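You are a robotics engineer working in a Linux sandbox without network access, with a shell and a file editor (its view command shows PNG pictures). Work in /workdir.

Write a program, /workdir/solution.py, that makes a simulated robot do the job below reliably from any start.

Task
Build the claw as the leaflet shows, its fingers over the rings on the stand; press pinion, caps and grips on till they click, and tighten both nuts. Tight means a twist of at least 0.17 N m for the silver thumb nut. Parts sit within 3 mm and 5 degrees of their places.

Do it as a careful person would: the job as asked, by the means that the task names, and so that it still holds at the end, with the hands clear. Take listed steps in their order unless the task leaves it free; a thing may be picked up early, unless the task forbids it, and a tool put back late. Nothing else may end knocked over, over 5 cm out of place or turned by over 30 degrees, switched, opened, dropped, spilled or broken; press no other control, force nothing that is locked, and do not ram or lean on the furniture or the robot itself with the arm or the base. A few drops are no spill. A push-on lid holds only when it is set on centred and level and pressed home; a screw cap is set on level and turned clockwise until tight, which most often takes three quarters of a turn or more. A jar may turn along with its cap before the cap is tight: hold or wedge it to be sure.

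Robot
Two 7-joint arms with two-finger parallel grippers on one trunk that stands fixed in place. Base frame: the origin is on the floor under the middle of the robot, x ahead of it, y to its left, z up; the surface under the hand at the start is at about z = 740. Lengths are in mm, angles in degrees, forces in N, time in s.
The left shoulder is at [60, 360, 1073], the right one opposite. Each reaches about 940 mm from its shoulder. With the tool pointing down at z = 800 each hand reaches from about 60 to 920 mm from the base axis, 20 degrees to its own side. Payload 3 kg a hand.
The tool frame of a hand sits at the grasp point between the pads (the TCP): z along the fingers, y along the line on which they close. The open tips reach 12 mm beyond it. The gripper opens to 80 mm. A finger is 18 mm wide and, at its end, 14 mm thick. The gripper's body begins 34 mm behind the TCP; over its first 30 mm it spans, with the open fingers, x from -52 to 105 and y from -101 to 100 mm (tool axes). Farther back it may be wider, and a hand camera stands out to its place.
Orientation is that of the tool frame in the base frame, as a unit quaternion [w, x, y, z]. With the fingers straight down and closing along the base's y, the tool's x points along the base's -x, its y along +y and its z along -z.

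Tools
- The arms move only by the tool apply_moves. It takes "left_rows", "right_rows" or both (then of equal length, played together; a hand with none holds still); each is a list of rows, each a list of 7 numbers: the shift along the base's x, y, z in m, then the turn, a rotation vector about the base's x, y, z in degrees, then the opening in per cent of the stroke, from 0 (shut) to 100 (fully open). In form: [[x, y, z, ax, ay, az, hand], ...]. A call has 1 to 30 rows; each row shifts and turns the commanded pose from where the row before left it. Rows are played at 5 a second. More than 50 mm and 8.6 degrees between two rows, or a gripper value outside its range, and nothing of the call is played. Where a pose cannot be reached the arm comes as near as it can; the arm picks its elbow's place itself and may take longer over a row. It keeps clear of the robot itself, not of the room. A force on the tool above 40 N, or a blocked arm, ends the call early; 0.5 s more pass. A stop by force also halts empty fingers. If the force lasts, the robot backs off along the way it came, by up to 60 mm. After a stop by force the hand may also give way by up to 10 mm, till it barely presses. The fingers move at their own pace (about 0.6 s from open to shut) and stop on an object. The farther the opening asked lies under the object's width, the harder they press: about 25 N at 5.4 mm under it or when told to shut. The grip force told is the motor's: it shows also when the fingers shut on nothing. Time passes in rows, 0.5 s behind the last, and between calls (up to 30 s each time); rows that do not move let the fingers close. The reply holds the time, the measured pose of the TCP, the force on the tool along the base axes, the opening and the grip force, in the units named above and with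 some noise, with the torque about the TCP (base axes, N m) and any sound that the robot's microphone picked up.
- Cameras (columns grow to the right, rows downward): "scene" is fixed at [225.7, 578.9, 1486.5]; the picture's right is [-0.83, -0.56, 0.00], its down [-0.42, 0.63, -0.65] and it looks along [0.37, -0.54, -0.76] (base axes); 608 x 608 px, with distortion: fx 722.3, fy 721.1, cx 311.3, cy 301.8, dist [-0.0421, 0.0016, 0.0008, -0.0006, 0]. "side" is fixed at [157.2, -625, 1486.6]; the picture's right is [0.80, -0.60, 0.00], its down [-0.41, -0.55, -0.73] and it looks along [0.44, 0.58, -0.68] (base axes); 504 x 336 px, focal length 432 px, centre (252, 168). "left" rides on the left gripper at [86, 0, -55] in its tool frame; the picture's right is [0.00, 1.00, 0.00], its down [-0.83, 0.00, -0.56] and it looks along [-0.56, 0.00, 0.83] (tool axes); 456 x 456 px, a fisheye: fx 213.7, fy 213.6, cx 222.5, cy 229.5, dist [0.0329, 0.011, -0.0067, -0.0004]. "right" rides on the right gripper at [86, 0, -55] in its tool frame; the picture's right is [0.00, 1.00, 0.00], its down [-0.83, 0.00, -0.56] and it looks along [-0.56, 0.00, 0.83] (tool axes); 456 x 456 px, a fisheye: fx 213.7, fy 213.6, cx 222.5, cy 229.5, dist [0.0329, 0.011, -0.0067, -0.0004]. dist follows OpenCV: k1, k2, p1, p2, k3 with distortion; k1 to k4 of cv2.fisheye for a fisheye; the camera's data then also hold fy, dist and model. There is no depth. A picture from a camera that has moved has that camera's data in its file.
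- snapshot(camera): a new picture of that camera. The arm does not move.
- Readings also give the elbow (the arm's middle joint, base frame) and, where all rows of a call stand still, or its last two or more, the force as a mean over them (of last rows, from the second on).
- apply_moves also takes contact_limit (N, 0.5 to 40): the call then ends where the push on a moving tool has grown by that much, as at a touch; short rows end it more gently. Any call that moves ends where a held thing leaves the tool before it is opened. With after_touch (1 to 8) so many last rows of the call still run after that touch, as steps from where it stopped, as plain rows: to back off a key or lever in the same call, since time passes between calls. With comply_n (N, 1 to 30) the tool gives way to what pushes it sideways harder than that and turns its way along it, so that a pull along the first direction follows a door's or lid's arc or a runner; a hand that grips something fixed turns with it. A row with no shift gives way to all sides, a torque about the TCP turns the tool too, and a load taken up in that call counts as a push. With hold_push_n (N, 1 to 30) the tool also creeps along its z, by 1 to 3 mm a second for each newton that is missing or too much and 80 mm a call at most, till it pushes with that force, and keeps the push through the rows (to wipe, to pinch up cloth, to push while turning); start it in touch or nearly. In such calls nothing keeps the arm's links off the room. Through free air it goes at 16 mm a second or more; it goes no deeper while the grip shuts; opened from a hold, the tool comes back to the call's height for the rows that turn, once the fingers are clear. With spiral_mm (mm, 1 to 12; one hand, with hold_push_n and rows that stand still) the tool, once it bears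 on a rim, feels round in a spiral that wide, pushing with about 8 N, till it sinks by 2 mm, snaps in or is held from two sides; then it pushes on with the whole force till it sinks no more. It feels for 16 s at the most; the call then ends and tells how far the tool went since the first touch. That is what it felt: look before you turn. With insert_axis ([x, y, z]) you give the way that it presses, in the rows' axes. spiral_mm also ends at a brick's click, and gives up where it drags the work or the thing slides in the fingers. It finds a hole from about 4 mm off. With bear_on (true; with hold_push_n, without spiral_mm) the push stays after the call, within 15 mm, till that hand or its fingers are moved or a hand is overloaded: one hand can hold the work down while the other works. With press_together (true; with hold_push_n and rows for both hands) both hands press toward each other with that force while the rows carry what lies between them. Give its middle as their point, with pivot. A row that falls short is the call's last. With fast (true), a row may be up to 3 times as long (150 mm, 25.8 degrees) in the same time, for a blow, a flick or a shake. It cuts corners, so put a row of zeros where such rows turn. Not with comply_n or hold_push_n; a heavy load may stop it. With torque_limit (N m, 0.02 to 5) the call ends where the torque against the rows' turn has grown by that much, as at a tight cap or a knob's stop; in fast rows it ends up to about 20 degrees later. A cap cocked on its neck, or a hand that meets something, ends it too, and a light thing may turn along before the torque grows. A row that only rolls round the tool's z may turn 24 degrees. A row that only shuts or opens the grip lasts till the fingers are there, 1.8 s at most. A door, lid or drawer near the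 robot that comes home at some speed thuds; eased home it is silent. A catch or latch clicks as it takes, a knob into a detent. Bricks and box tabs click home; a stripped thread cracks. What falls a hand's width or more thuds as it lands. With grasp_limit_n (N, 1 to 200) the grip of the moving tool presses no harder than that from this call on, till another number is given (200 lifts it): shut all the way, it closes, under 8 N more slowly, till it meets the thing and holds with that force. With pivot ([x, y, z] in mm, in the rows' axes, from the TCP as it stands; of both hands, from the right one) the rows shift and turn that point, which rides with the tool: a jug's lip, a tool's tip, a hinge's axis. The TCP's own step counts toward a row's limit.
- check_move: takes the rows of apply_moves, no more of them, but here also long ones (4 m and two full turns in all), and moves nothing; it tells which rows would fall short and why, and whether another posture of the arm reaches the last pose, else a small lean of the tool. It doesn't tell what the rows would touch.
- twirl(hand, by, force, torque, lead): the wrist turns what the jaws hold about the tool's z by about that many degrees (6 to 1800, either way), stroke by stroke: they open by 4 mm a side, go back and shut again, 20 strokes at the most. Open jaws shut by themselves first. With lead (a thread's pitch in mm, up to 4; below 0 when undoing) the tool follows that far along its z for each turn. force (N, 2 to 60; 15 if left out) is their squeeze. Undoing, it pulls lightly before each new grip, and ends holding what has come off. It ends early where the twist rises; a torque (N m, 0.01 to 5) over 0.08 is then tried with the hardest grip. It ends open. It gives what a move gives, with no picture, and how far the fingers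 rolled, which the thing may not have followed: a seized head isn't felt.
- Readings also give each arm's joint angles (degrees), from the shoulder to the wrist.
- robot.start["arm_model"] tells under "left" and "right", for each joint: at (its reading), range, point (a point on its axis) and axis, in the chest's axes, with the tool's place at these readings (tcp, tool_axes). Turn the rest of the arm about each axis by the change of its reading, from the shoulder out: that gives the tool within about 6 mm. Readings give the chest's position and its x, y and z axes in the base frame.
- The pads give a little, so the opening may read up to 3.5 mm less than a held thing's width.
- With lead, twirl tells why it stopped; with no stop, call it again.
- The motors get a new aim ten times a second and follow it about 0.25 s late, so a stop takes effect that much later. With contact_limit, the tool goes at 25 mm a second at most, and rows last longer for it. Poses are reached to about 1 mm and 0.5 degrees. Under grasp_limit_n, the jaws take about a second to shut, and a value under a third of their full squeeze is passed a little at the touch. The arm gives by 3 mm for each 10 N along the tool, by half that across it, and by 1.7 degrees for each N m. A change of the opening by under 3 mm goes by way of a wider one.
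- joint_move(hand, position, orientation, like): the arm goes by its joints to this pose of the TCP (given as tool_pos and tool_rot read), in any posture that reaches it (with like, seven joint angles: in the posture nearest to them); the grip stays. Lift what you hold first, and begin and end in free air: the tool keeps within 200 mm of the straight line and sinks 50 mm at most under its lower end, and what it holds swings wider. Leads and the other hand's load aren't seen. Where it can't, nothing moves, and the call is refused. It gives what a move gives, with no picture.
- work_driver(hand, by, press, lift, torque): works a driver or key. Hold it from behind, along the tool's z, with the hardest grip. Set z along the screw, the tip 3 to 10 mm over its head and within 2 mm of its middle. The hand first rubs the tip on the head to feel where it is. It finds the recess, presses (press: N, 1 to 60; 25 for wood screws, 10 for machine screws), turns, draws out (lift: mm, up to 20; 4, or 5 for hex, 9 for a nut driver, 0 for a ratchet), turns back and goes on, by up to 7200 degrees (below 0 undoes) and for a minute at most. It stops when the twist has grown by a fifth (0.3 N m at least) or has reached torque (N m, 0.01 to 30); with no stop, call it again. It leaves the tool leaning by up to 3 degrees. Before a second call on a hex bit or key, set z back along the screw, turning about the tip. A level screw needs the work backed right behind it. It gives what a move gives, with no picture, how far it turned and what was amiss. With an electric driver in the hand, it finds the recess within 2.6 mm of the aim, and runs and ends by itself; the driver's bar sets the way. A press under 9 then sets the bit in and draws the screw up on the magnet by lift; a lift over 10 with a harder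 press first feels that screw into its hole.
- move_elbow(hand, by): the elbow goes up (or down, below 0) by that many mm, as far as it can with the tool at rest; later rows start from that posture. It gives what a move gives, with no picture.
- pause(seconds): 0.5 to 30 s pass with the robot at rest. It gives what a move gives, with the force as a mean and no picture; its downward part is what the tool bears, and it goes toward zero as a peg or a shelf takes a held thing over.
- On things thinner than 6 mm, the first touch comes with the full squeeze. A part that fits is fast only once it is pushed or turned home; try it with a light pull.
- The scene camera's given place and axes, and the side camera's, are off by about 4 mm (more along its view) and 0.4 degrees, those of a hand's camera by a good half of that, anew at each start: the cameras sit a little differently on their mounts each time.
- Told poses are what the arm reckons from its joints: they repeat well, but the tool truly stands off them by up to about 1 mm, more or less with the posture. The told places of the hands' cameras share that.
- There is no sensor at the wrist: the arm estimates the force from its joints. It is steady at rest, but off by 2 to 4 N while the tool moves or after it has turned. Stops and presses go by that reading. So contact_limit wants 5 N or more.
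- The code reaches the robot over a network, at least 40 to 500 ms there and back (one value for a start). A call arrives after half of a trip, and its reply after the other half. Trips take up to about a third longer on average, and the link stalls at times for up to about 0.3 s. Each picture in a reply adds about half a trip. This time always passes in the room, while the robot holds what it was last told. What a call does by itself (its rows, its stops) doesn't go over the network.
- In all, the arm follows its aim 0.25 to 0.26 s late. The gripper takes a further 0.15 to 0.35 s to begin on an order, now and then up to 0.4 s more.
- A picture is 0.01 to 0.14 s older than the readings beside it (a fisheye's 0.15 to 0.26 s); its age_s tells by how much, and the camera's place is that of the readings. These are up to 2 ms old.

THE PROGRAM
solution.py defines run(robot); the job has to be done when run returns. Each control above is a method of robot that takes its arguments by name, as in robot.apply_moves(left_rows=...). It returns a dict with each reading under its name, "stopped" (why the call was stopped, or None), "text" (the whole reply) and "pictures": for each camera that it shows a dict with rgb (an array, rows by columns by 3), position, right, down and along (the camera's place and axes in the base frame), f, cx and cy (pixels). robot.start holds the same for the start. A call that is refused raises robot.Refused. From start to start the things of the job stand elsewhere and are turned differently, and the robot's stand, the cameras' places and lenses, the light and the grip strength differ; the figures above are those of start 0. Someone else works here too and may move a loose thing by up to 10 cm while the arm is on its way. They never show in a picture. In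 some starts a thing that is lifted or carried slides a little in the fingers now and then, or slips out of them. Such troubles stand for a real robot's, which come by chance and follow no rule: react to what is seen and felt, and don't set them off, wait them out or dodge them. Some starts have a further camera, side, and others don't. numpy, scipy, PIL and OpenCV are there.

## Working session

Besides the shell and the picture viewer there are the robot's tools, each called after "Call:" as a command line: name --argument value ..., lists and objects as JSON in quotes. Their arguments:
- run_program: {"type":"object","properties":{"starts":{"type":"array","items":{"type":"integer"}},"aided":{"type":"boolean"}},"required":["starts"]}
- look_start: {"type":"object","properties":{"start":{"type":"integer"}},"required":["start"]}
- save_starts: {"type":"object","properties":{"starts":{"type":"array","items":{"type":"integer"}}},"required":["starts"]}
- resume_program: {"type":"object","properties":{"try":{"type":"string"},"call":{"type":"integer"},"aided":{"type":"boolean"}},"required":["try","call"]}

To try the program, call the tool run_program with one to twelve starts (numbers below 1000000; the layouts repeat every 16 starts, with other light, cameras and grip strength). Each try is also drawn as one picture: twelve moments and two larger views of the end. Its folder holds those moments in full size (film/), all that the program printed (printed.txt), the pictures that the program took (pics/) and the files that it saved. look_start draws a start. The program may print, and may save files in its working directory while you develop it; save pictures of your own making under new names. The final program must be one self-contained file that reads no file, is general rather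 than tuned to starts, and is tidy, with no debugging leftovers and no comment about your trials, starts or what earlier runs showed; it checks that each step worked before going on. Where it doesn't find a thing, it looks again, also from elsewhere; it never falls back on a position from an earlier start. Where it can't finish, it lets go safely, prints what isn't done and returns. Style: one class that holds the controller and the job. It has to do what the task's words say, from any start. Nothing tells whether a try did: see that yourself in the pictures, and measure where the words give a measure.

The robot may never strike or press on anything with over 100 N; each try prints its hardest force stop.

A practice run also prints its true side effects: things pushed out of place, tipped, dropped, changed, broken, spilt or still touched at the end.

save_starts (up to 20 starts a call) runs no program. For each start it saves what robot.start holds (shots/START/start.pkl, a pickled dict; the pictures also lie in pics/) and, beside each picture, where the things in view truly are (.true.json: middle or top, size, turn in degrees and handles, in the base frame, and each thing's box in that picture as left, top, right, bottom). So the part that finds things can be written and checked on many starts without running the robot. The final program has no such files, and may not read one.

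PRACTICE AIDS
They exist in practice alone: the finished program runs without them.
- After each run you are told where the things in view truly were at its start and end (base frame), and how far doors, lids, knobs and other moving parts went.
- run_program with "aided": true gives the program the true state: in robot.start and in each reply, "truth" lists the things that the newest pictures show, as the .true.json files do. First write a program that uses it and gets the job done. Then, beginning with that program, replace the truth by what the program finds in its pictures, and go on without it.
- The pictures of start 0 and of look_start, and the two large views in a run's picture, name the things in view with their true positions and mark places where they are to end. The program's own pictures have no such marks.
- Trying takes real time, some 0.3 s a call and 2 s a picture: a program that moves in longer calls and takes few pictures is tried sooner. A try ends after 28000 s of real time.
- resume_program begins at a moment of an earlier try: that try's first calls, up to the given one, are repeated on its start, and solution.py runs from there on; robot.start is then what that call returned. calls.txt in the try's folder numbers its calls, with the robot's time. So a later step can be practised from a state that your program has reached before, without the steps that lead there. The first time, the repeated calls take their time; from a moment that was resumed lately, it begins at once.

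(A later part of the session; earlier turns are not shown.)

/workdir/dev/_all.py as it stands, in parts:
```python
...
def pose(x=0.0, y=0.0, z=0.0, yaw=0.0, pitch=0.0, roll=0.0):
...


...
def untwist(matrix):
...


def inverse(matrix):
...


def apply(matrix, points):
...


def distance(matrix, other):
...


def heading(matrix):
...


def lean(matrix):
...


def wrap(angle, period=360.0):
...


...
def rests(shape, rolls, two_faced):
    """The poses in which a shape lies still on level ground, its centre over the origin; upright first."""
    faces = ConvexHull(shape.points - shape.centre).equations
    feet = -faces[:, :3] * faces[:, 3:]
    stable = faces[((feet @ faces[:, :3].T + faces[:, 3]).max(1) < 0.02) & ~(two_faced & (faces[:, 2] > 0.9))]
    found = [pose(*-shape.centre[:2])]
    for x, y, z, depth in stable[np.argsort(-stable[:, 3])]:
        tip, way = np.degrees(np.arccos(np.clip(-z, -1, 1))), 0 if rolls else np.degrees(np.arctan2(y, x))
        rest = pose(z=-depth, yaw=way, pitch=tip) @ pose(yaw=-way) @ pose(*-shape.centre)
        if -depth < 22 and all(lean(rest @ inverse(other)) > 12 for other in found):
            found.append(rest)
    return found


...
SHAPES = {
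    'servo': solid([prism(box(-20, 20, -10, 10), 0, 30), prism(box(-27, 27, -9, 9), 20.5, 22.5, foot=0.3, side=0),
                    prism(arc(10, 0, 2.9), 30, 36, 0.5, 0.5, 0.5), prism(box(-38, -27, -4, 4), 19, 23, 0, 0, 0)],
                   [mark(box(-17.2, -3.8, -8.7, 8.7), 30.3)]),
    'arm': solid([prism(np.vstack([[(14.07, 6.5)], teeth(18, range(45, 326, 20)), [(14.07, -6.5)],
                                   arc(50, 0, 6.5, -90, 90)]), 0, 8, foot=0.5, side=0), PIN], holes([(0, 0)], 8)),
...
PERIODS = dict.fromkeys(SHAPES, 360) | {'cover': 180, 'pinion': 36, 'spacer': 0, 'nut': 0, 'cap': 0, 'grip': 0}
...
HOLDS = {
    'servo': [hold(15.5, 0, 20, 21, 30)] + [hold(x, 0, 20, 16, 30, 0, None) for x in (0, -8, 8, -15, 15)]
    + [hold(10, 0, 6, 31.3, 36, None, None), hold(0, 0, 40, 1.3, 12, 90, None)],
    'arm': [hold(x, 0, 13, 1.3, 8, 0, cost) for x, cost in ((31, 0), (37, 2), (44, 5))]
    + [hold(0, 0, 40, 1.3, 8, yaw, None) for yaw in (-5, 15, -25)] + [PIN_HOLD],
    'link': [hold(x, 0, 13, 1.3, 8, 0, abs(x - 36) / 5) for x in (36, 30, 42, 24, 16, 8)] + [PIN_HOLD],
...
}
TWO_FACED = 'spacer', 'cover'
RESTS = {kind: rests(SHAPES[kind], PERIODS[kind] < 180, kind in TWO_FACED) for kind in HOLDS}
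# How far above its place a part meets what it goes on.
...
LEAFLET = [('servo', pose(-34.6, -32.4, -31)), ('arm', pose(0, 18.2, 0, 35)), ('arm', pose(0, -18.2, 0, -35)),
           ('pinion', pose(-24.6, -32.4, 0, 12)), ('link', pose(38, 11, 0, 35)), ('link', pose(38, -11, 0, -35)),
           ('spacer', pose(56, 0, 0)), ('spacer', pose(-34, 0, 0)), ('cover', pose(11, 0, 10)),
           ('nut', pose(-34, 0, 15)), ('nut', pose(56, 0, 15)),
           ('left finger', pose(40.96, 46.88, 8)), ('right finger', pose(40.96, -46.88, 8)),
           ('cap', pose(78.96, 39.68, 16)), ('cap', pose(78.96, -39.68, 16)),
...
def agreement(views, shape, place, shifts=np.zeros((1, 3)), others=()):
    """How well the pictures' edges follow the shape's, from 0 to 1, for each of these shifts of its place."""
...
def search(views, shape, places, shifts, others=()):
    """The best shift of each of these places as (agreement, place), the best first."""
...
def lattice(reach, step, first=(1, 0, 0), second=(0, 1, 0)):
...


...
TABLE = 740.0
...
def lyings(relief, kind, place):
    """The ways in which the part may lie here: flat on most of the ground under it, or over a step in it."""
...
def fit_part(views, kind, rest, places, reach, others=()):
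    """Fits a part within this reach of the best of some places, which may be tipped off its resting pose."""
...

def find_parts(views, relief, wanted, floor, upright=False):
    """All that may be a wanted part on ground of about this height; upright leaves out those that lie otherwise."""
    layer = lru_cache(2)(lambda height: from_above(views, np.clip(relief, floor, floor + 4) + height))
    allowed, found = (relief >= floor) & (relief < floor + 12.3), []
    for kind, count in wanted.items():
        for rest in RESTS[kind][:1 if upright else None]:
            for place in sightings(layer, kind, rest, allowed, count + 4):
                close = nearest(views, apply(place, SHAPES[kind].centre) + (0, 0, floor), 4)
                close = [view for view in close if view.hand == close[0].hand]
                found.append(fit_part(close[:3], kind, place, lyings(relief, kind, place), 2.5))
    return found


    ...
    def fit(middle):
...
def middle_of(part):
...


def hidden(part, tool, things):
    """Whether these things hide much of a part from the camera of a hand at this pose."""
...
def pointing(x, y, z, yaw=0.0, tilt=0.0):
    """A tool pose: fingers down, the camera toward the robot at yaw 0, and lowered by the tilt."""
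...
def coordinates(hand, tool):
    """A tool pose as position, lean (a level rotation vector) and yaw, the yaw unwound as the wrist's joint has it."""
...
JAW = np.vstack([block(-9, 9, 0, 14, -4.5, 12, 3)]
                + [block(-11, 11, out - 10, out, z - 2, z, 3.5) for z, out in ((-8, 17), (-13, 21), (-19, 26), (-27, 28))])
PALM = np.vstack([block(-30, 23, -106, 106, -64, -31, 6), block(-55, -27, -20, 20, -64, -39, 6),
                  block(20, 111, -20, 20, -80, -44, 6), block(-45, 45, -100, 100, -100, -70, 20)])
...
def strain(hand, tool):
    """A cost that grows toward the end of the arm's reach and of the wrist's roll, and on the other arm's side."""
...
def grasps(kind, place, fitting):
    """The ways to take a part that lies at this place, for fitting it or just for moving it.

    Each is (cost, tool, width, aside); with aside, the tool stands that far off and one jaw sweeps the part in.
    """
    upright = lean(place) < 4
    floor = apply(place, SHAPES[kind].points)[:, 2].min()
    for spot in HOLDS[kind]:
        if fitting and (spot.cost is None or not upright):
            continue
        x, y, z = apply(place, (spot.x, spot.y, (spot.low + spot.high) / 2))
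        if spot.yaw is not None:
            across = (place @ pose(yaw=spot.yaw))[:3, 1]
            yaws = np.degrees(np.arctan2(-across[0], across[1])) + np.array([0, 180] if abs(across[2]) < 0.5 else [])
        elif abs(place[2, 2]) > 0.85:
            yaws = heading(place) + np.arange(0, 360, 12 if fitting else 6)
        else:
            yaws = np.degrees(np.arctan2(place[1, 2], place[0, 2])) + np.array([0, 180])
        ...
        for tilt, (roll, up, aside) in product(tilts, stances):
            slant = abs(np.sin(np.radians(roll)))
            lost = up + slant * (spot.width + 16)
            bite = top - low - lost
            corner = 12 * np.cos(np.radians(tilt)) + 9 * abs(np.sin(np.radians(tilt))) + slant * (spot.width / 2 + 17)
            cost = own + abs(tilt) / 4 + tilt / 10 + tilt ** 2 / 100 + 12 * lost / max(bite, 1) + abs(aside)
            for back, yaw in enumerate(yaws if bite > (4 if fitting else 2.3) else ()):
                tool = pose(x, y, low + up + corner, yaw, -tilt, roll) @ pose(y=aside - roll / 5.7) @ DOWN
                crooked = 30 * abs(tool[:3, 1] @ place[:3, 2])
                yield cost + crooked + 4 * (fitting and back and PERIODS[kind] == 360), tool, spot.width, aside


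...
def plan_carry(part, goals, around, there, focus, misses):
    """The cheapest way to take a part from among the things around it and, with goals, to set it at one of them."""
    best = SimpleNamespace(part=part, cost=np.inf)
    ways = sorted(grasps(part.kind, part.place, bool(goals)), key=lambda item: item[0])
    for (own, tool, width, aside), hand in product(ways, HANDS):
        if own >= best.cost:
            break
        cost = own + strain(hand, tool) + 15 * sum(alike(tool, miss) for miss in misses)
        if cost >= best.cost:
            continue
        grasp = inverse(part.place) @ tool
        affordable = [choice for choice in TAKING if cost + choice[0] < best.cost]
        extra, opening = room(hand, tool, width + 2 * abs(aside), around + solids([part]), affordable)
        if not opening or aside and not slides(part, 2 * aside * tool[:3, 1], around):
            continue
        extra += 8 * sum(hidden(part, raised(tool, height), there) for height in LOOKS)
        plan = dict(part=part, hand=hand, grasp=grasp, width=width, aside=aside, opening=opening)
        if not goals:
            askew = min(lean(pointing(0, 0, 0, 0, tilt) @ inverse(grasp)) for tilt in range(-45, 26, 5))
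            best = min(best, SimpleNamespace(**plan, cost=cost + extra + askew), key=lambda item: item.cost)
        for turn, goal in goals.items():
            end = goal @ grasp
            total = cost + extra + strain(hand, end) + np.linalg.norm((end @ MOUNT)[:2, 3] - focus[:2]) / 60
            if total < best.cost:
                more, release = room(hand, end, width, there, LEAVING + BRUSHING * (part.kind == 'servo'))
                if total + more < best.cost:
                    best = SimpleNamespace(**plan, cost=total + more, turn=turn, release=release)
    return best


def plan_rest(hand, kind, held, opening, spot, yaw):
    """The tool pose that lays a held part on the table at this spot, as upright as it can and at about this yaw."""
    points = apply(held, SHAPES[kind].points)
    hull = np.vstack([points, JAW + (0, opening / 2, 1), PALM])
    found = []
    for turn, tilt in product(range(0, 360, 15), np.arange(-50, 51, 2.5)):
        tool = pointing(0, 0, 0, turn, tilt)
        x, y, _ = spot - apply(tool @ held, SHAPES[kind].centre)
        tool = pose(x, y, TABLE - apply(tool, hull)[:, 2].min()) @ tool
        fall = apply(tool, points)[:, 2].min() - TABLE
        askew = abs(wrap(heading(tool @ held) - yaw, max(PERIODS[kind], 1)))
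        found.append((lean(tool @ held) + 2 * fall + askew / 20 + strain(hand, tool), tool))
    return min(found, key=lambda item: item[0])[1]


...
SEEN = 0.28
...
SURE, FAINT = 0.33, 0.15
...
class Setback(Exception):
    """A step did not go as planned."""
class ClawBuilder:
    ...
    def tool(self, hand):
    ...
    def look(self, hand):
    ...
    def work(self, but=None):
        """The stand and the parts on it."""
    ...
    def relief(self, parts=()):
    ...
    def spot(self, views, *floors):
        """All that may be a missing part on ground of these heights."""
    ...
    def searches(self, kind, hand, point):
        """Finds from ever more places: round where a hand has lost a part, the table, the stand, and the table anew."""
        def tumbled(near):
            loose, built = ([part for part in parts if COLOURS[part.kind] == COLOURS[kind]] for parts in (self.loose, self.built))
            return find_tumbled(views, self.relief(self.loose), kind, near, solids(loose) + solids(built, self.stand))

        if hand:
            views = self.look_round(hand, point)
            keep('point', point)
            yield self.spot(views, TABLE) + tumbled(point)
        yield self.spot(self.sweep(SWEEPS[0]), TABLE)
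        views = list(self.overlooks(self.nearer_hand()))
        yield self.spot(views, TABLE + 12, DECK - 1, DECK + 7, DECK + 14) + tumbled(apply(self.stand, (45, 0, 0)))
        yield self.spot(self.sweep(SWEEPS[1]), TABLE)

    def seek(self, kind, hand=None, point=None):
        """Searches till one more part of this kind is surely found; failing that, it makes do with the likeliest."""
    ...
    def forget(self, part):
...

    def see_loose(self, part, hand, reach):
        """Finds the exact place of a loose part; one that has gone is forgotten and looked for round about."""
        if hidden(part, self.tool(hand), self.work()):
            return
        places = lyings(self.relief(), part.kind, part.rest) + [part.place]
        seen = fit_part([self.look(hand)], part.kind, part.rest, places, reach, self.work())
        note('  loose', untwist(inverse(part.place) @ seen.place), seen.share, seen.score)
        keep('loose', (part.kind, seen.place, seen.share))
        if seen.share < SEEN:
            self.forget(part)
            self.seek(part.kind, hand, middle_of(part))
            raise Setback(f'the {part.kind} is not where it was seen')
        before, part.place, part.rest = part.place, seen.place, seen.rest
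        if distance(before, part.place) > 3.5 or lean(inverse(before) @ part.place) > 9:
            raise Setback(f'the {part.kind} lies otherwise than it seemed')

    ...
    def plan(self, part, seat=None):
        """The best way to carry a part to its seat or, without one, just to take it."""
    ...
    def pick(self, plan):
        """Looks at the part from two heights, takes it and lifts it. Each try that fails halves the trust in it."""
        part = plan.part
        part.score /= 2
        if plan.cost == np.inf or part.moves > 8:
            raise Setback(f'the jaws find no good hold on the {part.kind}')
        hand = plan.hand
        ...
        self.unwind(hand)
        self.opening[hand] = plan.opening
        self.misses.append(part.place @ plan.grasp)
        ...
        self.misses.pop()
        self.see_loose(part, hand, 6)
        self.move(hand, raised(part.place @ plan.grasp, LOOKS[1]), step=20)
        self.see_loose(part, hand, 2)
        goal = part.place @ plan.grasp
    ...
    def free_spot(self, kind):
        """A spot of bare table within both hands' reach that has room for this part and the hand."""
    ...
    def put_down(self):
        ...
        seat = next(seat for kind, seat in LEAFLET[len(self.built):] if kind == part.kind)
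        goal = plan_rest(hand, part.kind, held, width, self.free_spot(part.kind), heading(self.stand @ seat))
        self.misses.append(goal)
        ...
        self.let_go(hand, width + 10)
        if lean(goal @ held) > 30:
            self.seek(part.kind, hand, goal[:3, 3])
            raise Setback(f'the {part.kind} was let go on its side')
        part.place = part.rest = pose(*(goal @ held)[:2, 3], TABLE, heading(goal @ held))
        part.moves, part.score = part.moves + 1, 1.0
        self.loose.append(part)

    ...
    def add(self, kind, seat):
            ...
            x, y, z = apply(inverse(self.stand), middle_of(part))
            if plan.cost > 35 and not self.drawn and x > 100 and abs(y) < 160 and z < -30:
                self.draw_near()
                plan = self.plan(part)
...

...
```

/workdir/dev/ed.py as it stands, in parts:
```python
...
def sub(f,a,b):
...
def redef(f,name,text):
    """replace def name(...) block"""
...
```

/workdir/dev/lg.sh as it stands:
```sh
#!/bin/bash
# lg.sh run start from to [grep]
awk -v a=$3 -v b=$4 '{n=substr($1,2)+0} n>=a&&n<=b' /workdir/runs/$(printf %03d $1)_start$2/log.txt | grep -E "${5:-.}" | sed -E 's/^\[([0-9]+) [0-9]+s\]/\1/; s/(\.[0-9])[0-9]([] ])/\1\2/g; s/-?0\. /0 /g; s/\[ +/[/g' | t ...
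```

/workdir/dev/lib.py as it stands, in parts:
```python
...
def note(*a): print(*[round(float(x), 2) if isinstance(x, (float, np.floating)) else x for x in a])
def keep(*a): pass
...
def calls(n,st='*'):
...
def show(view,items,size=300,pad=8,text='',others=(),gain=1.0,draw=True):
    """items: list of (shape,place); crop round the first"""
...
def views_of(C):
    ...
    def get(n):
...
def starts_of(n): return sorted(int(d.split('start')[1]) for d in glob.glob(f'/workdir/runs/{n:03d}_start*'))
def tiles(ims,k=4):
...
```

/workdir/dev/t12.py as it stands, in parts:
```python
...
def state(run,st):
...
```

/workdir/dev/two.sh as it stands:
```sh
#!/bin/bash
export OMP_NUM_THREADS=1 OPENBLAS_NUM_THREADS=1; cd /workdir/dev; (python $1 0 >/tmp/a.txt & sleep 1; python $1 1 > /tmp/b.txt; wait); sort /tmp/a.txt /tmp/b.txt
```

View /workdir/v/a.png

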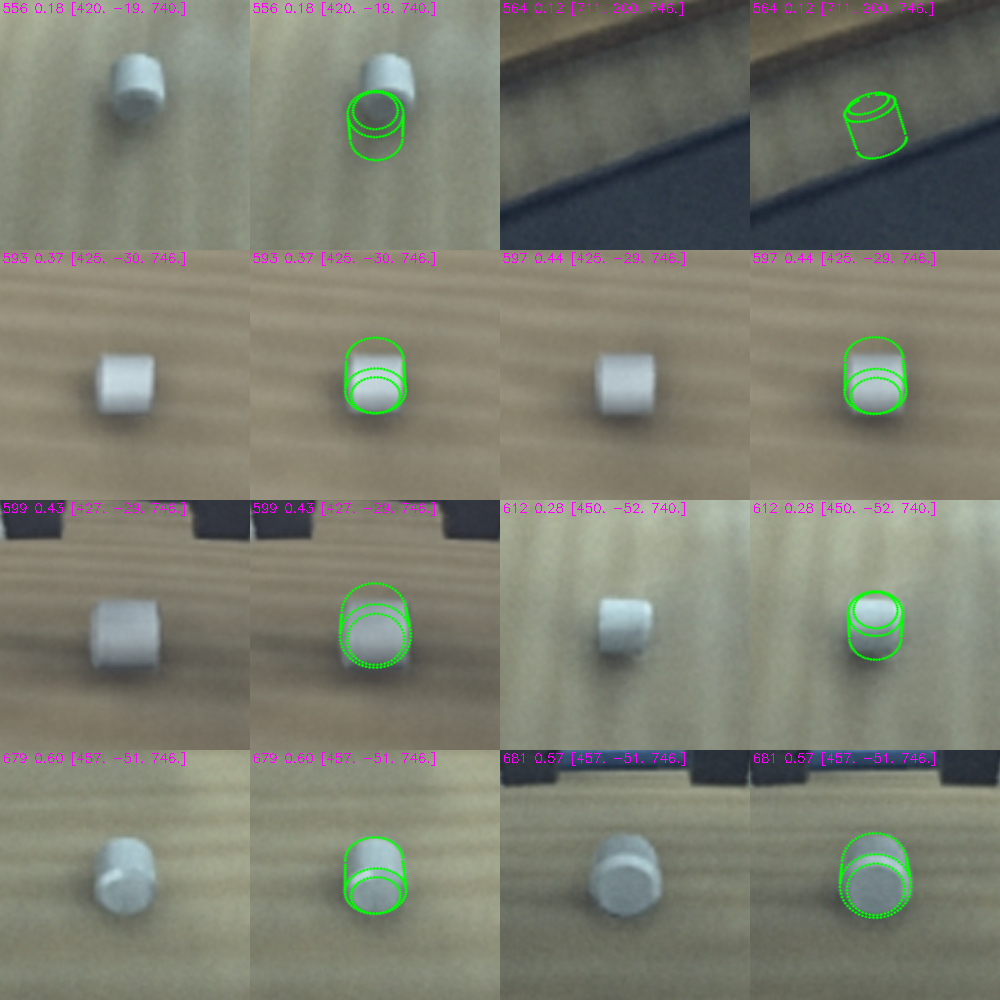

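```bash
cd /workdir/dev; cat > t29.py <<'E'
from lib import *
half=int(sys.argv[1])
def rivals(views,kind,place,reach):
    shape=SHAPES[kind]; x,y,_=apply(place,shape.centre); floor=apply(place,shape.points)[:,2].min()
    radius=np.linalg.norm(shape.points-shape.centre,axis=1).max(); F=[]
    for rest in RESTS[kind]:
        period=max(PERIODS[kind],1) if abs(rest[2,2])>0.99 else 360
        places=[pose(x,y,floor,yaw)@rest for yaw in np.arange(0,period,120/radius)]
        for a,p in search(views,shape,places,lattice(reach,1))[:3]:
            f=fit_part(views,kind,p,[p],1); f.agree=agreement(views,shape,f.place)[0]; F.append(f)
    return F
for r,st in [(r,s) for r in (13,15,17) for s in starts_of(r)][half::2]:
    try: C=calls(r,st); V=views_of(C)
    except Exception as e: continue
    L=[c for c in C if c.get('tag')=='loose']
    for c,d in zip(L,L[1:]+[None]):
        k,p,s=c['thing']
        if s>0.5 or k not in('cap','grip','spacer','nut','pinion','servo'): continue
        try: v=V(c['n'])
        except KeyError: continue
        first=v.tool[2,3]-p[2,3]>62+(20 if k=='servo' else 0)
        if not first: continue
        t=time.time(); F=rivals([v],k,p,8); t=time.time()-t
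        O=[f for f in F if lean(inverse(p)@f.place)>20]
        b=max(O,key=lambda f:f.share); txt=''
        if d and d['n']-c['n']<=2:
            vs=[v,V(d['n'])]; e=fit_part(vs,k,p,[p],2); O=[f for f in rivals(vs,k,p,8) if lean(inverse(p)@f.place)>20]; b2=max(O,key=lambda f:f.share); txt=f'two {e.share:.2f} {b2.share:.2f} L{lean(b2.place):.0f}'
        print(f'{k} {b.share/max(s,.01):5.2f} {r}/{st} {c["n"]} L{lean(p):.0f} own {s:.2f} a{agreement([v],SHAPES[k],p)[0]:.2f} rival {b.share:.2f} a{b.agree:.2f} L{lean(b.place):.0f} {txt} t{t:.1f}')
E
./two.sh t29.py > /tmp/t29.txt; awk '$2>0.85' /tmp/t29.txt; wc -l /tmp/t29.txt
```

```text
cap  0.86 17/65 443 L0 own 0.40 a0.45 rival 0.34 a0.45 L135 two 0.31 0.26 L180 t0.4
cap  0.86 17/70 398 L0 own 0.45 a0.53 rival 0.39 a0.47 L180 two 0.40 0.37 L135 t0.4
cap  0.86 17/73 567 L0 own 0.49 a0.58 rival 0.42 a0.49 L180 two 0.47 0.40 L180 t0.4
cap  0.87 13/25 541 L0 own 0.44 a0.50 rival 0.38 a0.44 L180  t0.4
cap  0.87 13/25 563 L0 own 0.40 a0.49 rival 0.35 a0.41 L90 two 0.39 0.33 L180 t0.4
cap  0.87 17/66 412 L0 own 0.44 a0.59 rival 0.38 a0.49 L180 two 0.51 0.42 L180 t0.4
cap  0.88 17/74 431 L0 own 0.50 a0.52 rival 0.44 a0.44 L90 two 0.47 0.39 L90 t0.4
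cap  0.89 13/25 439 L0 own 0.43 a0.56 rival 0.38 a0.49 L180 two 0.50 0.43 L180 t0.3
cap  0.89 17/65 393 L0 own 0.48 a0.58 rival 0.43 a0.52 L180 two 0.54 0.45 L180 t0.3
cap  0.90 13/31 479 L0 own 0.47 a0.45 rival 0.42 a0.43 L90  t0.4
cap  0.91 13/23 486 L0 own 0.50 a0.55 rival 0.46 a0.49 L90 two 0.51 0.45 L90 t0.4
cap  0.91 17/64 437 L0 own 0.45 a0.53 rival 0.41 a0.46 L180 two 0.42 0.37 L180 t0.4
cap  0.92 13/21 420 L0 own 0.49 a0.50 rival 0.45 a0.45 L180 two 0.50 0.44 L180 t0.3
cap  0.92 15/37 465 L0 own 0.42 a0.41 rival 0.39 a0.39 L90 two 0.36 0.32 L180 t0.4
cap  0.93 15/39 438 L0 own 0.48 a0.56 rival 0.45 a0.50 L90 two 0.46 0.44 L90 t0.3
cap  0.94 13/25 579 L0 own 0.37 a0.39 rival 0.34 a0.32 L180 two 0.34 0.35 L180 t0.4
cap  0.95 13/31 482 L0 own 0.48 a0.48 rival 0.46 a0.45 L90 two 0.46 0.41 L180 t0.4
cap  0.96 13/23 470 L0 own 0.45 a0.71 rival 0.43 a0.50 L135 two 0.48 0.48 L180 t0.4
cap  0.98 15/37 449 L0 own 0.50 a0.54 rival 0.48 a0.50 L90 two 0.44 0.37 L90 t0.3
cap  0.99 13/24 446 L0 own 0.49 a0.60 rival 0.48 a0.51 L90 two 0.52 0.47 L90 t0.4
cap  1.00 13/26 485 L0 own 0.42 a0.49 rival 0.42 a0.46 L90 two 0.42 0.39 L90 t0.3
cap  1.00 17/73 583 L0 own 0.37 a0.46 rival 0.37 a0.43 L90 two 0.37 0.35 L90 t0.4
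cap  1.08 17/79 452 L0 own 0.48 a0.66 rival 0.52 a0.54 L90 two 0.53 0.49 L90 t0.4
cap  1.10 17/78 564 L38 own 0.12 a0.17 rival 0.13 a0.17 L135  t0.4
cap  1.24 15/45 418 L0 own 0.03 a0.05 rival 0.03 a0.08 L90  t0.4
cap  1.25 13/23 446 L0 own 0.08 a0.13 rival 0.10 a0.20 L90  t0.4
cap  1.32 17/78 536 L0 own 0.28 a0.43 rival 0.37 a0.48 L135  t0.5
cap  1.33 17/78 597 L90 own 0.44 a0.50 rival 0.58 a0.55 L90 two 0.39 0.53 L90 t0.4
cap  1.46 17/78 556 L0 own 0.18 a0.40 rival 0.26 a0.37 L135  t0.4
cap  1.51 15/41 456 L0 own 0.09 a0.10 rival 0.13 a0.16 L135  t0.3
cap  1.61 17/78 612 L0 own 0.28 a0.31 rival 0.46 a0.33 L90 two 0.23 0.41 L90 t0.4
cap  1.65 17/78 593 L90 own 0.37 a0.52 rival 0.60 a0.60 L90  t0.4
cap  1.77 17/78 483 L0 own 0.39 a0.49 rival 0.69 a0.67 L90 two 0.34 0.66 L90 t0.4
cap  2.09 15/41 464 L90 own 0.13 a0.05 rival 0.27 a0.28 L135  t0.2
cap  2.12 17/78 539 L0 own 0.28 a0.44 rival 0.60 a0.51 L90 two 0.25 0.56 L90 t0.4
grip  0.89 17/64 485 L0 own 0.29 a0.46 rival 0.26 a0.45 L90 two 0.27 0.23 L180 t0.5
grip  0.91 13/16 468 L0 own 0.36 a0.39 rival 0.33 a0.37 L180 two 0.37 0.30 L180 t0.4
grip  0.92 17/64 807 L0 own 0.31 a0.46 rival 0.29 a0.44 L90 two 0.31 0.25 L180 t0.5
grip  0.93 17/64 469 L0 own 0.34 a0.42 rival 0.32 a0.36 L180 two 0.37 0.30 L180 t0.5
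grip  1.03 17/64 615 L135 own 0.29 a0.26 rival 0.30 a0.22 L135  t0.5
grip  1.36 17/64 618 L135 own 0.23 a0.21 rival 0.31 a0.30 L135  t0.5
grip  2.00 17/64 741 L104 own 0.09 a0.06 rival 0.19 a0.19 L135  t0.5
nut  0.87 15/38 206 L0 own 0.49 a0.60 rival 0.42 a0.39 L37 two 0.46 0.32 L37 t0.4
nut  0.88 17/66 212 L0 own 0.45 a0.56 rival 0.40 a0.43 L180 two 0.41 0.29 L37 t0.4
nut  0.90 13/26 240 L0 own 0.42 a0.47 rival 0.38 a0.39 L90 two 0.45 0.29 L37 t0.4
nut  0.96 15/45 210 L0 own 0.38 a0.47 rival 0.37 a0.37 L37 two 0.39 0.28 L37 t0.4
nut  1.64 13/23 264 L0 own 0.29 a0.44 rival 0.47 a0.49 L90 two 0.26 0.39 L90 t0.4
pinion  1.23 13/26 124 L0 own 0.34 a0.34 rival 0.42 a0.30 L90 two 0.47 0.32 L90 t1.6
pinion  1.37 13/26 130 L0 own 0.35 a0.39 rival 0.48 a0.35 L121 two 0.46 0.26 L121 t1.4
servo  2.10 13/31 62 L0 own 0.24 a0.27 rival 0.50 a0.62 L168  t2.7
servo  2.18 15/37 39 L8 own 0.15 a0.16 rival 0.34 a0.31 L168  t2.7
spacer  1.60 15/46 270 L90 own 0.49 a0.52 rival 0.79 a0.74 L0 two 0.43 0.71 L0 t0.2
spacer  1.64 15/46 249 L90 own 0.49 a0.53 rival 0.80 a0.74 L0 two 0.42 0.77 L0 t0.2
spacer  1.67 15/46 263 L90 own 0.47 a0.52 rival 0.78 a0.74 L0 two 0.41 0.75 L0 t0.2
spacer  1.69 15/46 235 L90 own 0.45 a0.52 rival 0.77 a0.74 L0 two 0.42 0.70 L0 t0.2
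spacer  2.23 15/46 183 L90 own 0.30 a0.44 rival 0.67 a0.66 L0 two 0.27 0.61 L0 t0.2
105 /tmp/t29.txt
```

```bash
cd /workdir/dev; cat > t27.py <<'E'
from lib import *
ims=[]
for a in sys.argv[1:]:
  r,st,*ns=map(int,a.split('/')); C=calls(r,st); V=views_of(C)
  for n in ns:
   for c in C:
    if c.get('n')==n and c.get('tag') in('loose','held'):
        t=c['thing']; k=t[0]; p=t[-2]; s=t[-1]
        for d in (False,True): ims.append(show(V(n),[(SHAPES[k],p)],pad=20,text=f'{st} {n} {s:.2f} {p[:3,3].round()}',size=250,draw=d))
tiles(ims)
E
python t27.py 13/23/264/266 13/26/124/130 13/31/62 15/37/39
```

```text
(no output)
```

View /workdir/v/a.png

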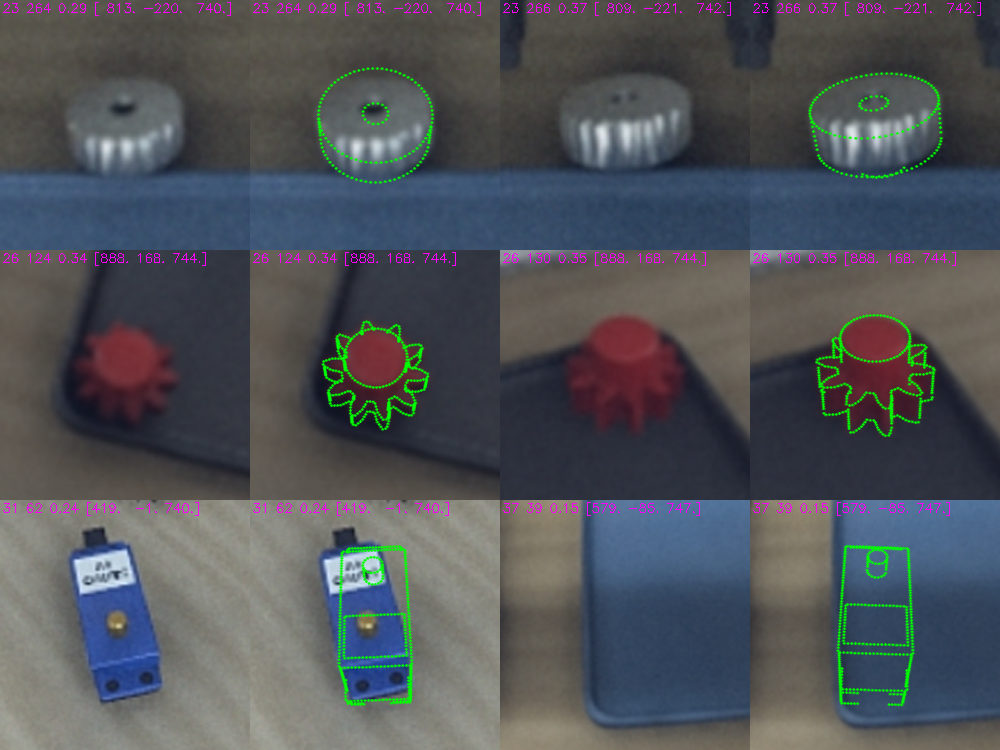

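```bash
cd /workdir/dev; cat ed.py; ./lg.sh 13 23 260 290 "=====|pick|put|loose|shut|SETB|held|entry|down"; ./lg.sh 15 39 200 300 "=====|pick|put|loose|shut|SETB|held|entry|down"; cat t12.py t13.py
```

```text
A,B,C,D,R,J=('/workdir/src/'+x+'.py' for x in('a_geometry','b_kit','c_vision','d_table','e_robot','f_job'))
def sub(f,a,b):
    s=open(f).read(); assert s.count(a)==1,(f,s.count(a),a); open(f,'w').write(s.replace(a,b))
def redef(f,name,text):
    """replace def name(...) block"""
    import re
    s=open(f).read(); m=re.search(r'^( *)def '+name+r'\(',s,re.M); assert m,name
    ind=len(m.group(1)); e=re.compile(r'\n+(?= {0,%d}\S)|\n*\Z'%ind).search(s,m.end())
    open(f,'w').write(s[:m.start()]+text.strip('\n')+s[e.start():])
262 ===== 10 nut
262 pick nut right cost 2.1 at [813. -219. 740.] grasp [0 0 16.5] tool [0 0 -0.] open 10 10
264 loose [-0.2 -1.1 0 0 0 0 ] 0.2 0.28
266 loose [-3.7 -1.1 1.5 -6.4 14. 0.6] 0.3 0.37
266 SETBACK the nut lies otherwise than it seemed
267 ===== 10 nut
267 pick nut right cost 14.7 at [809. -221. 742.] grasp [-2.5 -0.1 18.8] tool [-6. -10 179.] open 10 10
269 loose [1.0 0.2 0.8 1.9 0.6 -0.0] 0.7 0.68
271 loose [0.2 -0.1 0.2 -1.3 0.4 0.1] 0.5 0.5
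273 shut [0.6 0.5 -0.2 -0.3 0.2 0.0] w 22.8
276 put down [415. -20 740.] lean 1.5 above 0.72
278 pick nut right cost 1.5 at [415. -20 740.] grasp [0 0 16.5] tool [0 0 92.] open 10 10
280 loose [-0.4 0.0 0 0 0 0 ] 0.4 0.46
282 loose [-0.0 0.1 0 0 0 0 ] 0.5 0.5
284 shut [0.0 0.1 0.4 0.4 -0.0 -0.1] w 22.8
287 held [0.1 0.0 -0.2 0.0 -0.2 0 ] 0.6 w 22.8
290 entry [0.0 0.2 0.4 -0.0 0.1 -0.0] above 0.47
202 loose [0.6 -0.1 0 0 0 0 ] 0.6 0.66
204 loose [0.0 0.1 0 0 0 0 ] 0.6 0.67
206 shut [-0.2 0.3 -0.2 0.0 0.2 -0.0] w 22.6
210 held [0.1 -0.0 -0.5 -0.0 -0.2 0 ] 0.6 w 22.6
213 entry [0.5 0.2 -0.3 0.1 -0.2 0.0] above -0.33
214 down [0.5 0.2 -0.3 0.3 -0.2 0.1] False
270 ===== 10 nut
270 pick nut right cost 13.3 at [810 -221. 741.] grasp [-1.8 -0.6 16.4] tool [0 -15. 180.] open 10 -24
272 loose [0.3 0 0.5 2.4 3.7 0.5 ] 0.7 0.7
274 loose [-0.0 -0.8 0.4 -2.9 -0.2 -0.3] 0.5 0.55
276 shut [-0.2 0.1 -0.9 -0.3 0.2 -0.1 ] w 23.2
279 put down [419. -30 740.] lean 4.5 above 0.77
281 pick nut left cost 1.4 at [419. -30 740.] grasp [0 0 16.5] tool [0 0 -90.] open 10 10
284 loose [-1.2 -0.9 0 0 0 0 ] 0.5 0.57
286 loose [-0.2 0.3 0 0 0 0 ] 0.5 0.55
288 shut [0.0 0.3 0.5 -0.1 0.3 0 ] w 22.8
291 held [-0.0 -0.1 -0.2 -0.0 -0.0 0 ] 0.5 w 22.8
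294 entry [-0.3 0.0 -0.4 0.1 0.2 -0.1] above -0.49
295 down [-0.3 -0.0 -0.4 -0.0 0.1 -0.1] False
from lib import *
# replay survey of a run -> planner state
def state(run,st):
    import os
    f=f'/tmp/state_{run}_{st}.pkl'
    C=calls(run,st); V=views_of(C); s=[c['thing'] for c in C if c.get('tag')=='setup'][0]
    b=ClawBuilder.__new__(ClawBuilder); vs=[V(n) for n in list(shots(C))[:12]]
    b.stand=s[3]; b.trays=[(SHAPES[k],p) for k,p in zip(('blue tray','dark tray'),s[4])]; b.loose=[]; b.built=[]; b.doubts=[]; b.misses=[]
    if os.path.exists(f): Lf,b.loose=pickle.load(open(f,'rb')); b.leaflet=SHAPES['easel'],Lf
    else:
        b.leaflet=SHAPES['easel'],find_leaflet(vs,b.stand)@pose(roll=90); b.adopt(find_parts(vs,b.relief(),b.missing(),TABLE,True),FAINT); pickle.dump((b.leaflet[1],b.loose),open(f,'wb'))
    return b
def d(p): return f"{p.cost:.0f}"+(f"{p.hand[0]} t{180-lean(p.grasp):.0f} o{p.opening-p.width:.0f}/{vars(p).get('release',p.width+10)-p.width:.0f}" if p.cost<np.inf else '')
if __name__=='__main__':
    b=state(13,20)
    cap=max([p for p in b.loose if p.kind=='cap'],key=lambda p:p.place[0,3]); print(cap.place[:3,3])
    p0=cap.place.copy()
    for dx,dy in ((0,0),(2,0),(0,2),(3,3),(0,5),(6,0),(-20,0),(-20,8),(-40,10),(-2,-2),(10,-10),(30,-30),(30,-50),(60,-70)):
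        cap.place=pose(dx,dy)@p0; t=time.time()
        p=b.plan(cap); q=b.plan(cap,LEAFLET[16][1])
        print(dx,dy,d(p),vars(p).get("aside"),d(q),*( (coordinates(p.hand,cap.place@p.grasp).round(),round(spare_reach(p.hand,cap.place@p.grasp))) if p.cost<np.inf else ()),round(time.time()-t,1))
from t12 import *
def note(*a): pass
import lib; lib.note=note
run=int(sys.argv[1])
for st in [int(a) for a in sys.argv[2:]] or starts_of(run):
    b=state(run,st)
    if spare_reach(b.nearer_hand(), b.stand @ pointing(STUDS[1], 0, 30)) < 15: b.stand=b.stand@pose(-40)
    t=time.time(); o=[]
    for kind,seat in LEAFLET:
        part=min([p for p in b.loose if p.kind==kind],key=lambda p:np.linalg.norm((b.stand@seat-p.place)[:3,3])); t1=time.time()
        p=b.plan(part,raised(seat,RELEASES[kind]))
        s=f"{kind[:6]} {d(p)}".replace(' t0','').replace(' o10/10','')
        if p.cost>20:
            p=b.plan(part); s+=' REL '+d(p)+f" a{vars(p).get('aside')}"; x,y,_=(inverse(b.stand)@part.place)[:3,3]
            if p.cost>35 and x>100 and abs(y)<160: b.stand=b.stand@pose(-40); s+=' DRAW '+d(b.plan(part))
        elif p.cost<16: s=''
        if time.time()-t1>8: s+=f' ({time.time()-t1:.0f}s)'
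        o.append(s); b.loose=[x for x in b.loose if x is not part]; part.seat=part.place=seat; b.built.append(part)
    print(st,f'{time.time()-t:.0f}s',' | '.join(x for x in o if x),flush=True)
```

```bash
cd /workdir/dev; cat > /tmp/e.py <<'E'
from ed import *
sub(A,"""        if -depth < 22 and all(lean(rest @ inverse(other)) > 12 for other in found):
""","""        sole = shape.points[apply(rest, shape.points)[:, 2] < 0.03]
        if -depth < 22 and np.ptp(sole, axis=0).max() > 3 and all(lean(rest @ inverse(other)) > 12 for other in found):
""")
sub(B,"""TWO_FACED = 'spacer', 'cover'
""","""TWO_FACED, CYLINDERS = ('spacer', 'cover'), ('spacer', 'cap', 'grip')
""")
sub(D,'''def find_parts(''','''def fit_overturned(view, part):
    """The best fit of a plain cylinder, which looks much the same however it lies, among all its resting poses."""
    shape, fits = SHAPES[part.kind], []
    foot = pose(*middle_of(part)[:2], apply(part.place, shape.points)[:, 2].min())
    for rest in RESTS[part.kind]:
        places = [foot @ pose(yaw=yaw) @ rest for yaw in range(0, 360 if abs(rest[2, 2]) < 0.99 else 1, 12)]
        fits += [fit_part([view], part.kind, place, [place], 1)
                 for _, place in search([view], shape, places, lattice(8, 1))[:3]]
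    return max(fits, key=lambda fit: fit.share)


def find_parts(''')
redef(R,'plan_rest','''
def settlings(kind, place):
    """The places on the table in which a part that is let go here may come to rest, and how far it tips for each."""
    if PERIODS[kind] < 180 and lean(place) > 30:
        place = place @ pose(yaw=np.degrees(np.arctan2(-place[2, 1], -place[2, 0])))
    tipped = [place @ inverse(rest) for rest in RESTS[kind]]
    return [(pose(*tip[:2, 3], TABLE, heading(tip)) @ rest, lean(tip)) for tip, rest in zip(tipped, RESTS[kind])]


def plan_rest(hand, kind, held, opening, spot, yaw):
    """The tool pose that lays a held part at this spot, as upright as it can and at about this yaw, and its place."""
    points = apply(held, SHAPES[kind].points)
    hull = np.vstack([points, JAW + (0, opening / 2, 1), PALM])
    found = []
    for turn, tilt in product(range(0, 360, 15), np.arange(-50, 51, 2.5)):
        tool = pointing(0, 0, 0, turn, tilt)
        x, y, _ = spot - apply(tool @ held, SHAPES[kind].centre)
        tool = pose(x, y, TABLE - apply(tool, hull)[:, 2].min()) @ tool
        fall = apply(tool, points)[:, 2].min() - TABLE
        askew = abs(wrap(heading(tool @ held) - yaw, max(PERIODS[kind], 1)))
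        cost = 2 * fall + askew / 20 + strain(hand, tool)
        found += [(cost + tip + lean(place) / 3, tool, place) for place, tip in settlings(kind, tool @ held)]
    return min(found, key=lambda item: item[0])[1:]
''')
sub(J,"""        goal = plan_rest(hand,""","""        goal, place = plan_rest(hand,""")
sub(J,"""        if lean(goal @ held) > 30:
            self.seek(part.kind, hand, goal[:3, 3])
            raise Setback(f'the {part.kind} was let go on its side')
        part.place = part.rest = pose(*(goal @ held)[:2, 3], TABLE, heading(goal @ held))
        part.moves, part.score = part.moves + 1, 1.0
""","""        part.place, part.rest, part.moves, part.score = place, place, part.moves + 1, 1.0
""")
redef(J,'see_loose','''
    def see_loose(self, part, hand, reach, sure):
        """Finds the exact place of a loose part; one that has gone is forgotten and looked for round about.

        Half the outline will do for a part that is sure to stand just there, as the hand's shadow hides edges.
        """
        if hidden(part, self.tool(hand), self.work()):
            return
        view, places = self.look(hand), lyings(self.relief(), part.kind, part.rest) + [part.place]
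        seen = fit_part([view], part.kind, part.rest, places, reach, self.work())
        if part.kind in CYLINDERS and seen.share < 2 * SEEN:
            rival = fit_overturned(view, part)
            seen = rival if rival.share > max(1.25 * seen.share, 1.3 * SEEN) else seen
        note('  loose', untwist(inverse(part.place) @ seen.place), seen.share, seen.score)
        keep('loose', (part.kind, seen.place, seen.share))
        same = distance(part.place, seen.place) < 3.5 and lean(inverse(part.place) @ seen.place) < 9
        if seen.share < (SEEN / 2 if sure and same else SEEN):
            self.forget(part)
            self.seek(part.kind, hand, middle_of(part))
            raise Setback(f'the {part.kind} is not where it was seen')
        part.place, part.rest = seen.place, seen.rest
        if not same:
            raise Setback(f'the {part.kind} lies otherwise than it seemed')
''')
sub(J,"""        part = plan.part
        part.score /= 2
""","""        part = plan.part
        sure, part.score = part.score > SURE and lean(part.place) < 4, part.score / 2
""")
sub(J,"self.see_loose(part, hand, 6)","self.see_loose(part, hand, 6, sure)")
sub(J,"self.see_loose(part, hand, 2)","self.see_loose(part, hand, 2, lean(part.place) < 4)")
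sub(J,"""            yield self.spot(views, TABLE) + tumbled(point)
""","""            close = [part for part in self.spot(views, TABLE) if np.hypot(*(middle_of(part) - point)[:2]) < 180]
            yield close + tumbled(point)
""")
E
PYTHONPATH=. python /tmp/e.py; python - <<'E'
from lib import *
for k in RESTS: print(k,[round(lean(r)) for r in RESTS[k]])
E
```

```text
Traceback (most recent call last):
  File "<stdin>", line 1, in <module>
  File "/workdir/dev/lib.py", line 4, in <module>
    exec(compile(open('/workdir/dev/_all.py').read(),'/workdir/dev/_all.py','exec'))
    ~~~~^^^^^^^^^^^^^^^^^^^^^^^^^^^^^^^^^^^^^^^^^^^^^^^^^^^^^^^^^^^^^^^^^^^^^^^^^^^^
  File "/workdir/dev/_all.py", line 345, in <module>
    RESTS = {kind: rests(SHAPES[kind], PERIODS[kind] < 180, kind in TWO_FACED) for kind in HOLDS}
                   ~~~~~^^^^^^^^^^^^^^^^^^^^^^^^^^^^^^^^^^^^^^^^^^^^^^^^^^^^^^
  File "/workdir/dev/_all.py", line 172, in rests
    if -depth < 22 and np.ptp(sole, axis=0).max() > 3 and all(lean(rest @ inverse(other)) > 12 for other in found):
                       ~~~~~~^^^^^^^^^^^^^^
ValueError: zero-size array to reduction operation maximum which has no identity
```

```bash
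cd /workdir/dev; cat > /tmp/e.py <<'E'
from ed import *
sub(A,"sole = shape.points[apply(rest, shape.points)[:, 2] < 0.03]","sole = shape.points[(shape.points - shape.centre) @ (x, y, z) + depth > -0.03]")
sub(B,"""TWO_FACED, CYLINDERS = ('spacer', 'cover'), ('spacer', 'cap', 'grip')
""","""# Parts that may lie on either face, and parts whose outline is much the same however they lie.
TWO_FACED, PLAIN = ('spacer', 'cover'), ('servo', 'spacer', 'cap', 'grip')
""")
redef(D,'fit_overturned','''
def fit_overturned(view, part):
    """The best fit of a part near its place, among all its resting poses."""
    shape, fits = SHAPES[part.kind], []
    foot = pose(*middle_of(part)[:2], apply(part.place, shape.points)[:, 2].min())
    yaws = np.arange(0, 360, 180 / np.ptp(shape.points, axis=0).max())
    for rest in RESTS[part.kind]:
        best = search([view], shape, [foot @ pose(yaw=yaw) @ rest for yaw in yaws], lattice(8, 1))[:3]
        fits += [fit_part([view], part.kind, place, [place], 1) for _, place in best]
    return max(fits, key=lambda fit: fit.share)
''')
sub(J,"CYLINDERS","PLAIN")
sub(J,"if sure and same else","if sure and same and PERIODS[part.kind] < 180 else")
sub(J,"for a part that is sure to stand just there","for a small part that is sure to be just there")
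sub(J,"part.score > SURE and lean(part.place) < 4, part","part.score > SURE, part")
sub(J,"self.see_loose(part, hand, 2, lean(part.place) < 4)","self.see_loose(part, hand, 2, sure=True)")
sub(J,"""            if plan.cost > 35 and not self.drawn and x > 100 and abs(y) < 160 and z < -30:
""","""            behind = x > 100 and abs(y) < 160 and z < -30
            if plan.cost > 35 and behind and not self.drawn and (part.score > SURE or lean(part.place) < 4):
""")
E
PYTHONPATH=. python /tmp/e.py; cat > t30.py <<'E'
from t12 import *
for k in RESTS: print(k,[round(lean(r)) for r in RESTS[k]])
b=state(17,78); C=calls(17,78); V=views_of(C)
b.stand=[c['thing'] for c in C if c.get('tag')=='stand'][-1]
cap=min(b.loose,key=lambda p:distance(p.place,pose(826,-63,740)))
b.loose=[cap]; b.built=[SimpleNamespace(kind=k,seat=p,place=p,fast=True) for k,p in LEAFLET[:16]]
t=time.time(); f=fit_overturned(V(483),cap); print(f.share,lean(f.place),f.place[:3,2],time.time()-t)
cap.place,cap.rest=f.place,f.rest
for i in range(4):
    t=time.time(); p=b.plan(cap,LEAFLET[16][1]); print('fit',d(p))
    if p.cost<1e3: break
    p=b.plan(cap); print(d(p),p.aside,coordinates(p.hand,cap.place@p.grasp),time.time()-t); b.carry=p; t=time.time()
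    g,pl=plan_rest(p.hand,'cap',pose(0,p.aside,0)@inverse(p.grasp),p.width,b.free_spot('cap'),0); print(' rest',coordinates(p.hand,g),lean(g@inverse(p.grasp)),lean(pl),pl[:3,3],pl[:3,2],time.time()-t)
    cap.place=cap.rest=pl
for k in ('cap','grip','spacer','nut','pinion','servo','link','arm','left finger'):
  for rest in RESTS[k][1:]:
    cap.kind=k; cap.place=cap.rest=pose(470,0,740,33)@rest; o=[]
    for i in range(4):
        if lean(cap.place)<1: break
        p=b.plan(cap); b.carry=p
        if p.cost==np.inf: o.append('inf'); break
        g,pl=plan_rest(p.hand,k,pose(0,p.aside,0)@inverse(p.grasp),p.width,b.free_spot(k),0); o.append(f'{p.cost:.0f} w{p.width} {lean(g@inverse(p.grasp)):.0f}>{lean(pl):.0f}')
        cap.place=cap.rest=pl
    print(k,round(lean(rest)),o)
E
python t30.py
```

```text
Still running in the background as job /tmp/bash_jobs.1000/d84db7e5740d (pid 27235).
```

```bash
cat /tmp/bash_jobs.1000/d84db7e5740d/stdout; kill -- -$(cat /tmp/bash_jobs.1000/d84db7e5740d/pid); cd /workdir/dev; export OMP_NUM_THREADS=1; timeout 300 python -u t30.py
```

```text
servo [0, 90, 90, 168]
arm [0, 167, 90, 90, 105, 105]
link [0, 90, 90, 164, 161, 158]
cover [0]
left finger [0, 90, 90, 130, 168]
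right finger [0, 90, 130, 90, 168, 147]
pinion [0, 180, 121, 90]
spacer [0, 90]
nut [0, 180, 37, 90]
cap [0, 180, 90]
grip [0, 90, 180]
0.6930899185880852 89.9999990376984 [ 0.99 -0.14  0.  ] 0.3418467044830322
fit inf
90r t120 o10/10 0 [827.11 -63.31 756.19  -4.31 -29.69 171.73] 4.237842798233032
 rest [450.   -51.26 756.19 -30.     0.    90.  ] 89.9999990376984 90.0 [450.   -44.26 746.48] [ 0. -1.  0.] 0.7278177738189697
fit inf
35r t65 o10/10 0 [450.   -51.26 755.98  25.     0.    90.  ] 9.658657312393188
 rest [412.75 -11.6  755.42 -45.88 -12.29 105.  ] 17.500000000000064 8.537736462515939e-07 [414.55 -18.32 740.  ] [0. 0. 1.] 0.6730544567108154
fit 1l t0 o10/10
```

```bash
cd /workdir/dev; cat > /tmp/e.py <<'E'
from ed import *
sub(R,"""    floor = apply(place, SHAPES[kind].points)[:, 2].min()
    for spot in HOLDS[kind]:
""","""    floor = apply(place, SHAPES[kind].points)[:, 2].min()
    ups = np.array([pointing(0, 0, 0, 0, tilt)[2, :3] for tilt in range(-45, 26, 5)])
    for spot in HOLDS[kind]:
""")
sub(R,"""                crooked = 30 * abs(tool[:3, 1] @ place[:3, 2])
                yield cost + crooked + 4 * (fitting and back and PERIODS[kind] == 360), tool, spot.width, aside
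""","""                if fitting:
                    crooked = 4 * (back and PERIODS[kind] == 360)
                else:
                    axis = place[:3, 2] @ tool[:3, :3]
                    crooked = 30 * abs(axis[1]) + np.degrees(np.arccos(min(max(ups @ axis), 1)))
                yield cost + crooked, tool, spot.width, aside
""")
sub(R,"""        if not goals:
            askew = min(lean(pointing(0, 0, 0, 0, tilt) @ inverse(grasp)) for tilt in range(-45, 26, 5))
            best = min(best, SimpleNamespace(**plan, cost=cost + extra + askew), key=lambda item: item.cost)
""","""        if not goals and cost + extra < best.cost:
            best = SimpleNamespace(**plan, cost=cost + extra)
""")
E
PYTHONPATH=. python /tmp/e.py;  export OMP_NUM_THREADS=1; time timeout 500 python -u t30.py | tail -n +12
```

```text
0.6930899185880852 89.9999990376984 [ 0.99 -0.14  0.  ] 0.4525458812713623
fit inf
90r t120 o10/10 0 [827.11 -63.31 756.19  -4.31 -29.69 171.73] 0.18211865425109863
 rest [450.   -51.26 756.19 -30.     0.    90.  ] 89.9999990376984 90.0 [450.   -44.26 746.48] [ 0. -1.  0.] 0.6688334941864014
fit inf
35r t65 o10/10 0 [450.   -51.26 755.98  25.     0.    90.  ] 0.09409976005554199
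 rest [412.75 -11.6  755.42 -45.88 -12.29 105.  ] 17.500000000000064 8.537736462515939e-07 [414.55 -18.32 740.  ] [0. 0. 1.] 0.6619448661804199
fit 1l t0 o10/10
cap 180 ['125 w13 108>90', '35 w13 18>0']
cap 90 ['51 w13 90>90', '35 w13 18>0']
grip 90 ['51 w17 90>90', '35 w17 12>0']
grip 180 ['125 w17 108>90', '35 w17 13>0']
spacer 90 ['51 w12 90>90', '35 w12 18>0']
nut 180 ['125 w24 108>90', '35 w24 38>37', '2 w24 1>0']
nut 37 ['3 w24 1>0']
nut 90 ['49 w24 38>37', '2 w24 1>0']
pinion 180 ['125 w24 120>121', '66 w24 91>90', '35 w24 13>0']
pinion 121 ['80 w24 91>90', '35 w24 12>0']
pinion 90 ['49 w24 90>90', '35 w24 12>0']
servo 90 ['55 w40 90>90', '36 w40 12>0']
servo 90 ['44 w40 13>0']
servo 168 ['113 w20 168>168', '114 w20 168>168', '113 w20 168>168', '114 w20 168>168']
link 90 ['104 w5 90>90', '88 w5 12>0']
link 90 ['138 w5 90>90', '88 w5 12>0']
link 164 ['111 w13 164>164', '112 w13 164>164', '112 w13 164>164', '112 w13 164>164']
link 161 ['118 w13 163>161', '119 w13 163>161', '119 w13 164>161', '119 w13 163>161']
link 158 ['inf']
arm 167 ['115 w40 167>167', '116 w40 167>167', '116 w40 167>167', '116 w40 167>167']
arm 90 ['inf']
arm 90 ['inf']
arm 105 ['inf']
arm 105 ['inf']
left finger 90 ['113 w6 90>90', '88 w6 13>0']
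left finger 90 ['inf']
left finger 130 ['inf']
left finger 168 ['129 w14 172>168', '127 w14 168>168', '127 w14 168>168', '127 w14 168>168']
real	4m33.623s
user	4m29.384s
sys	0m1.493s
```

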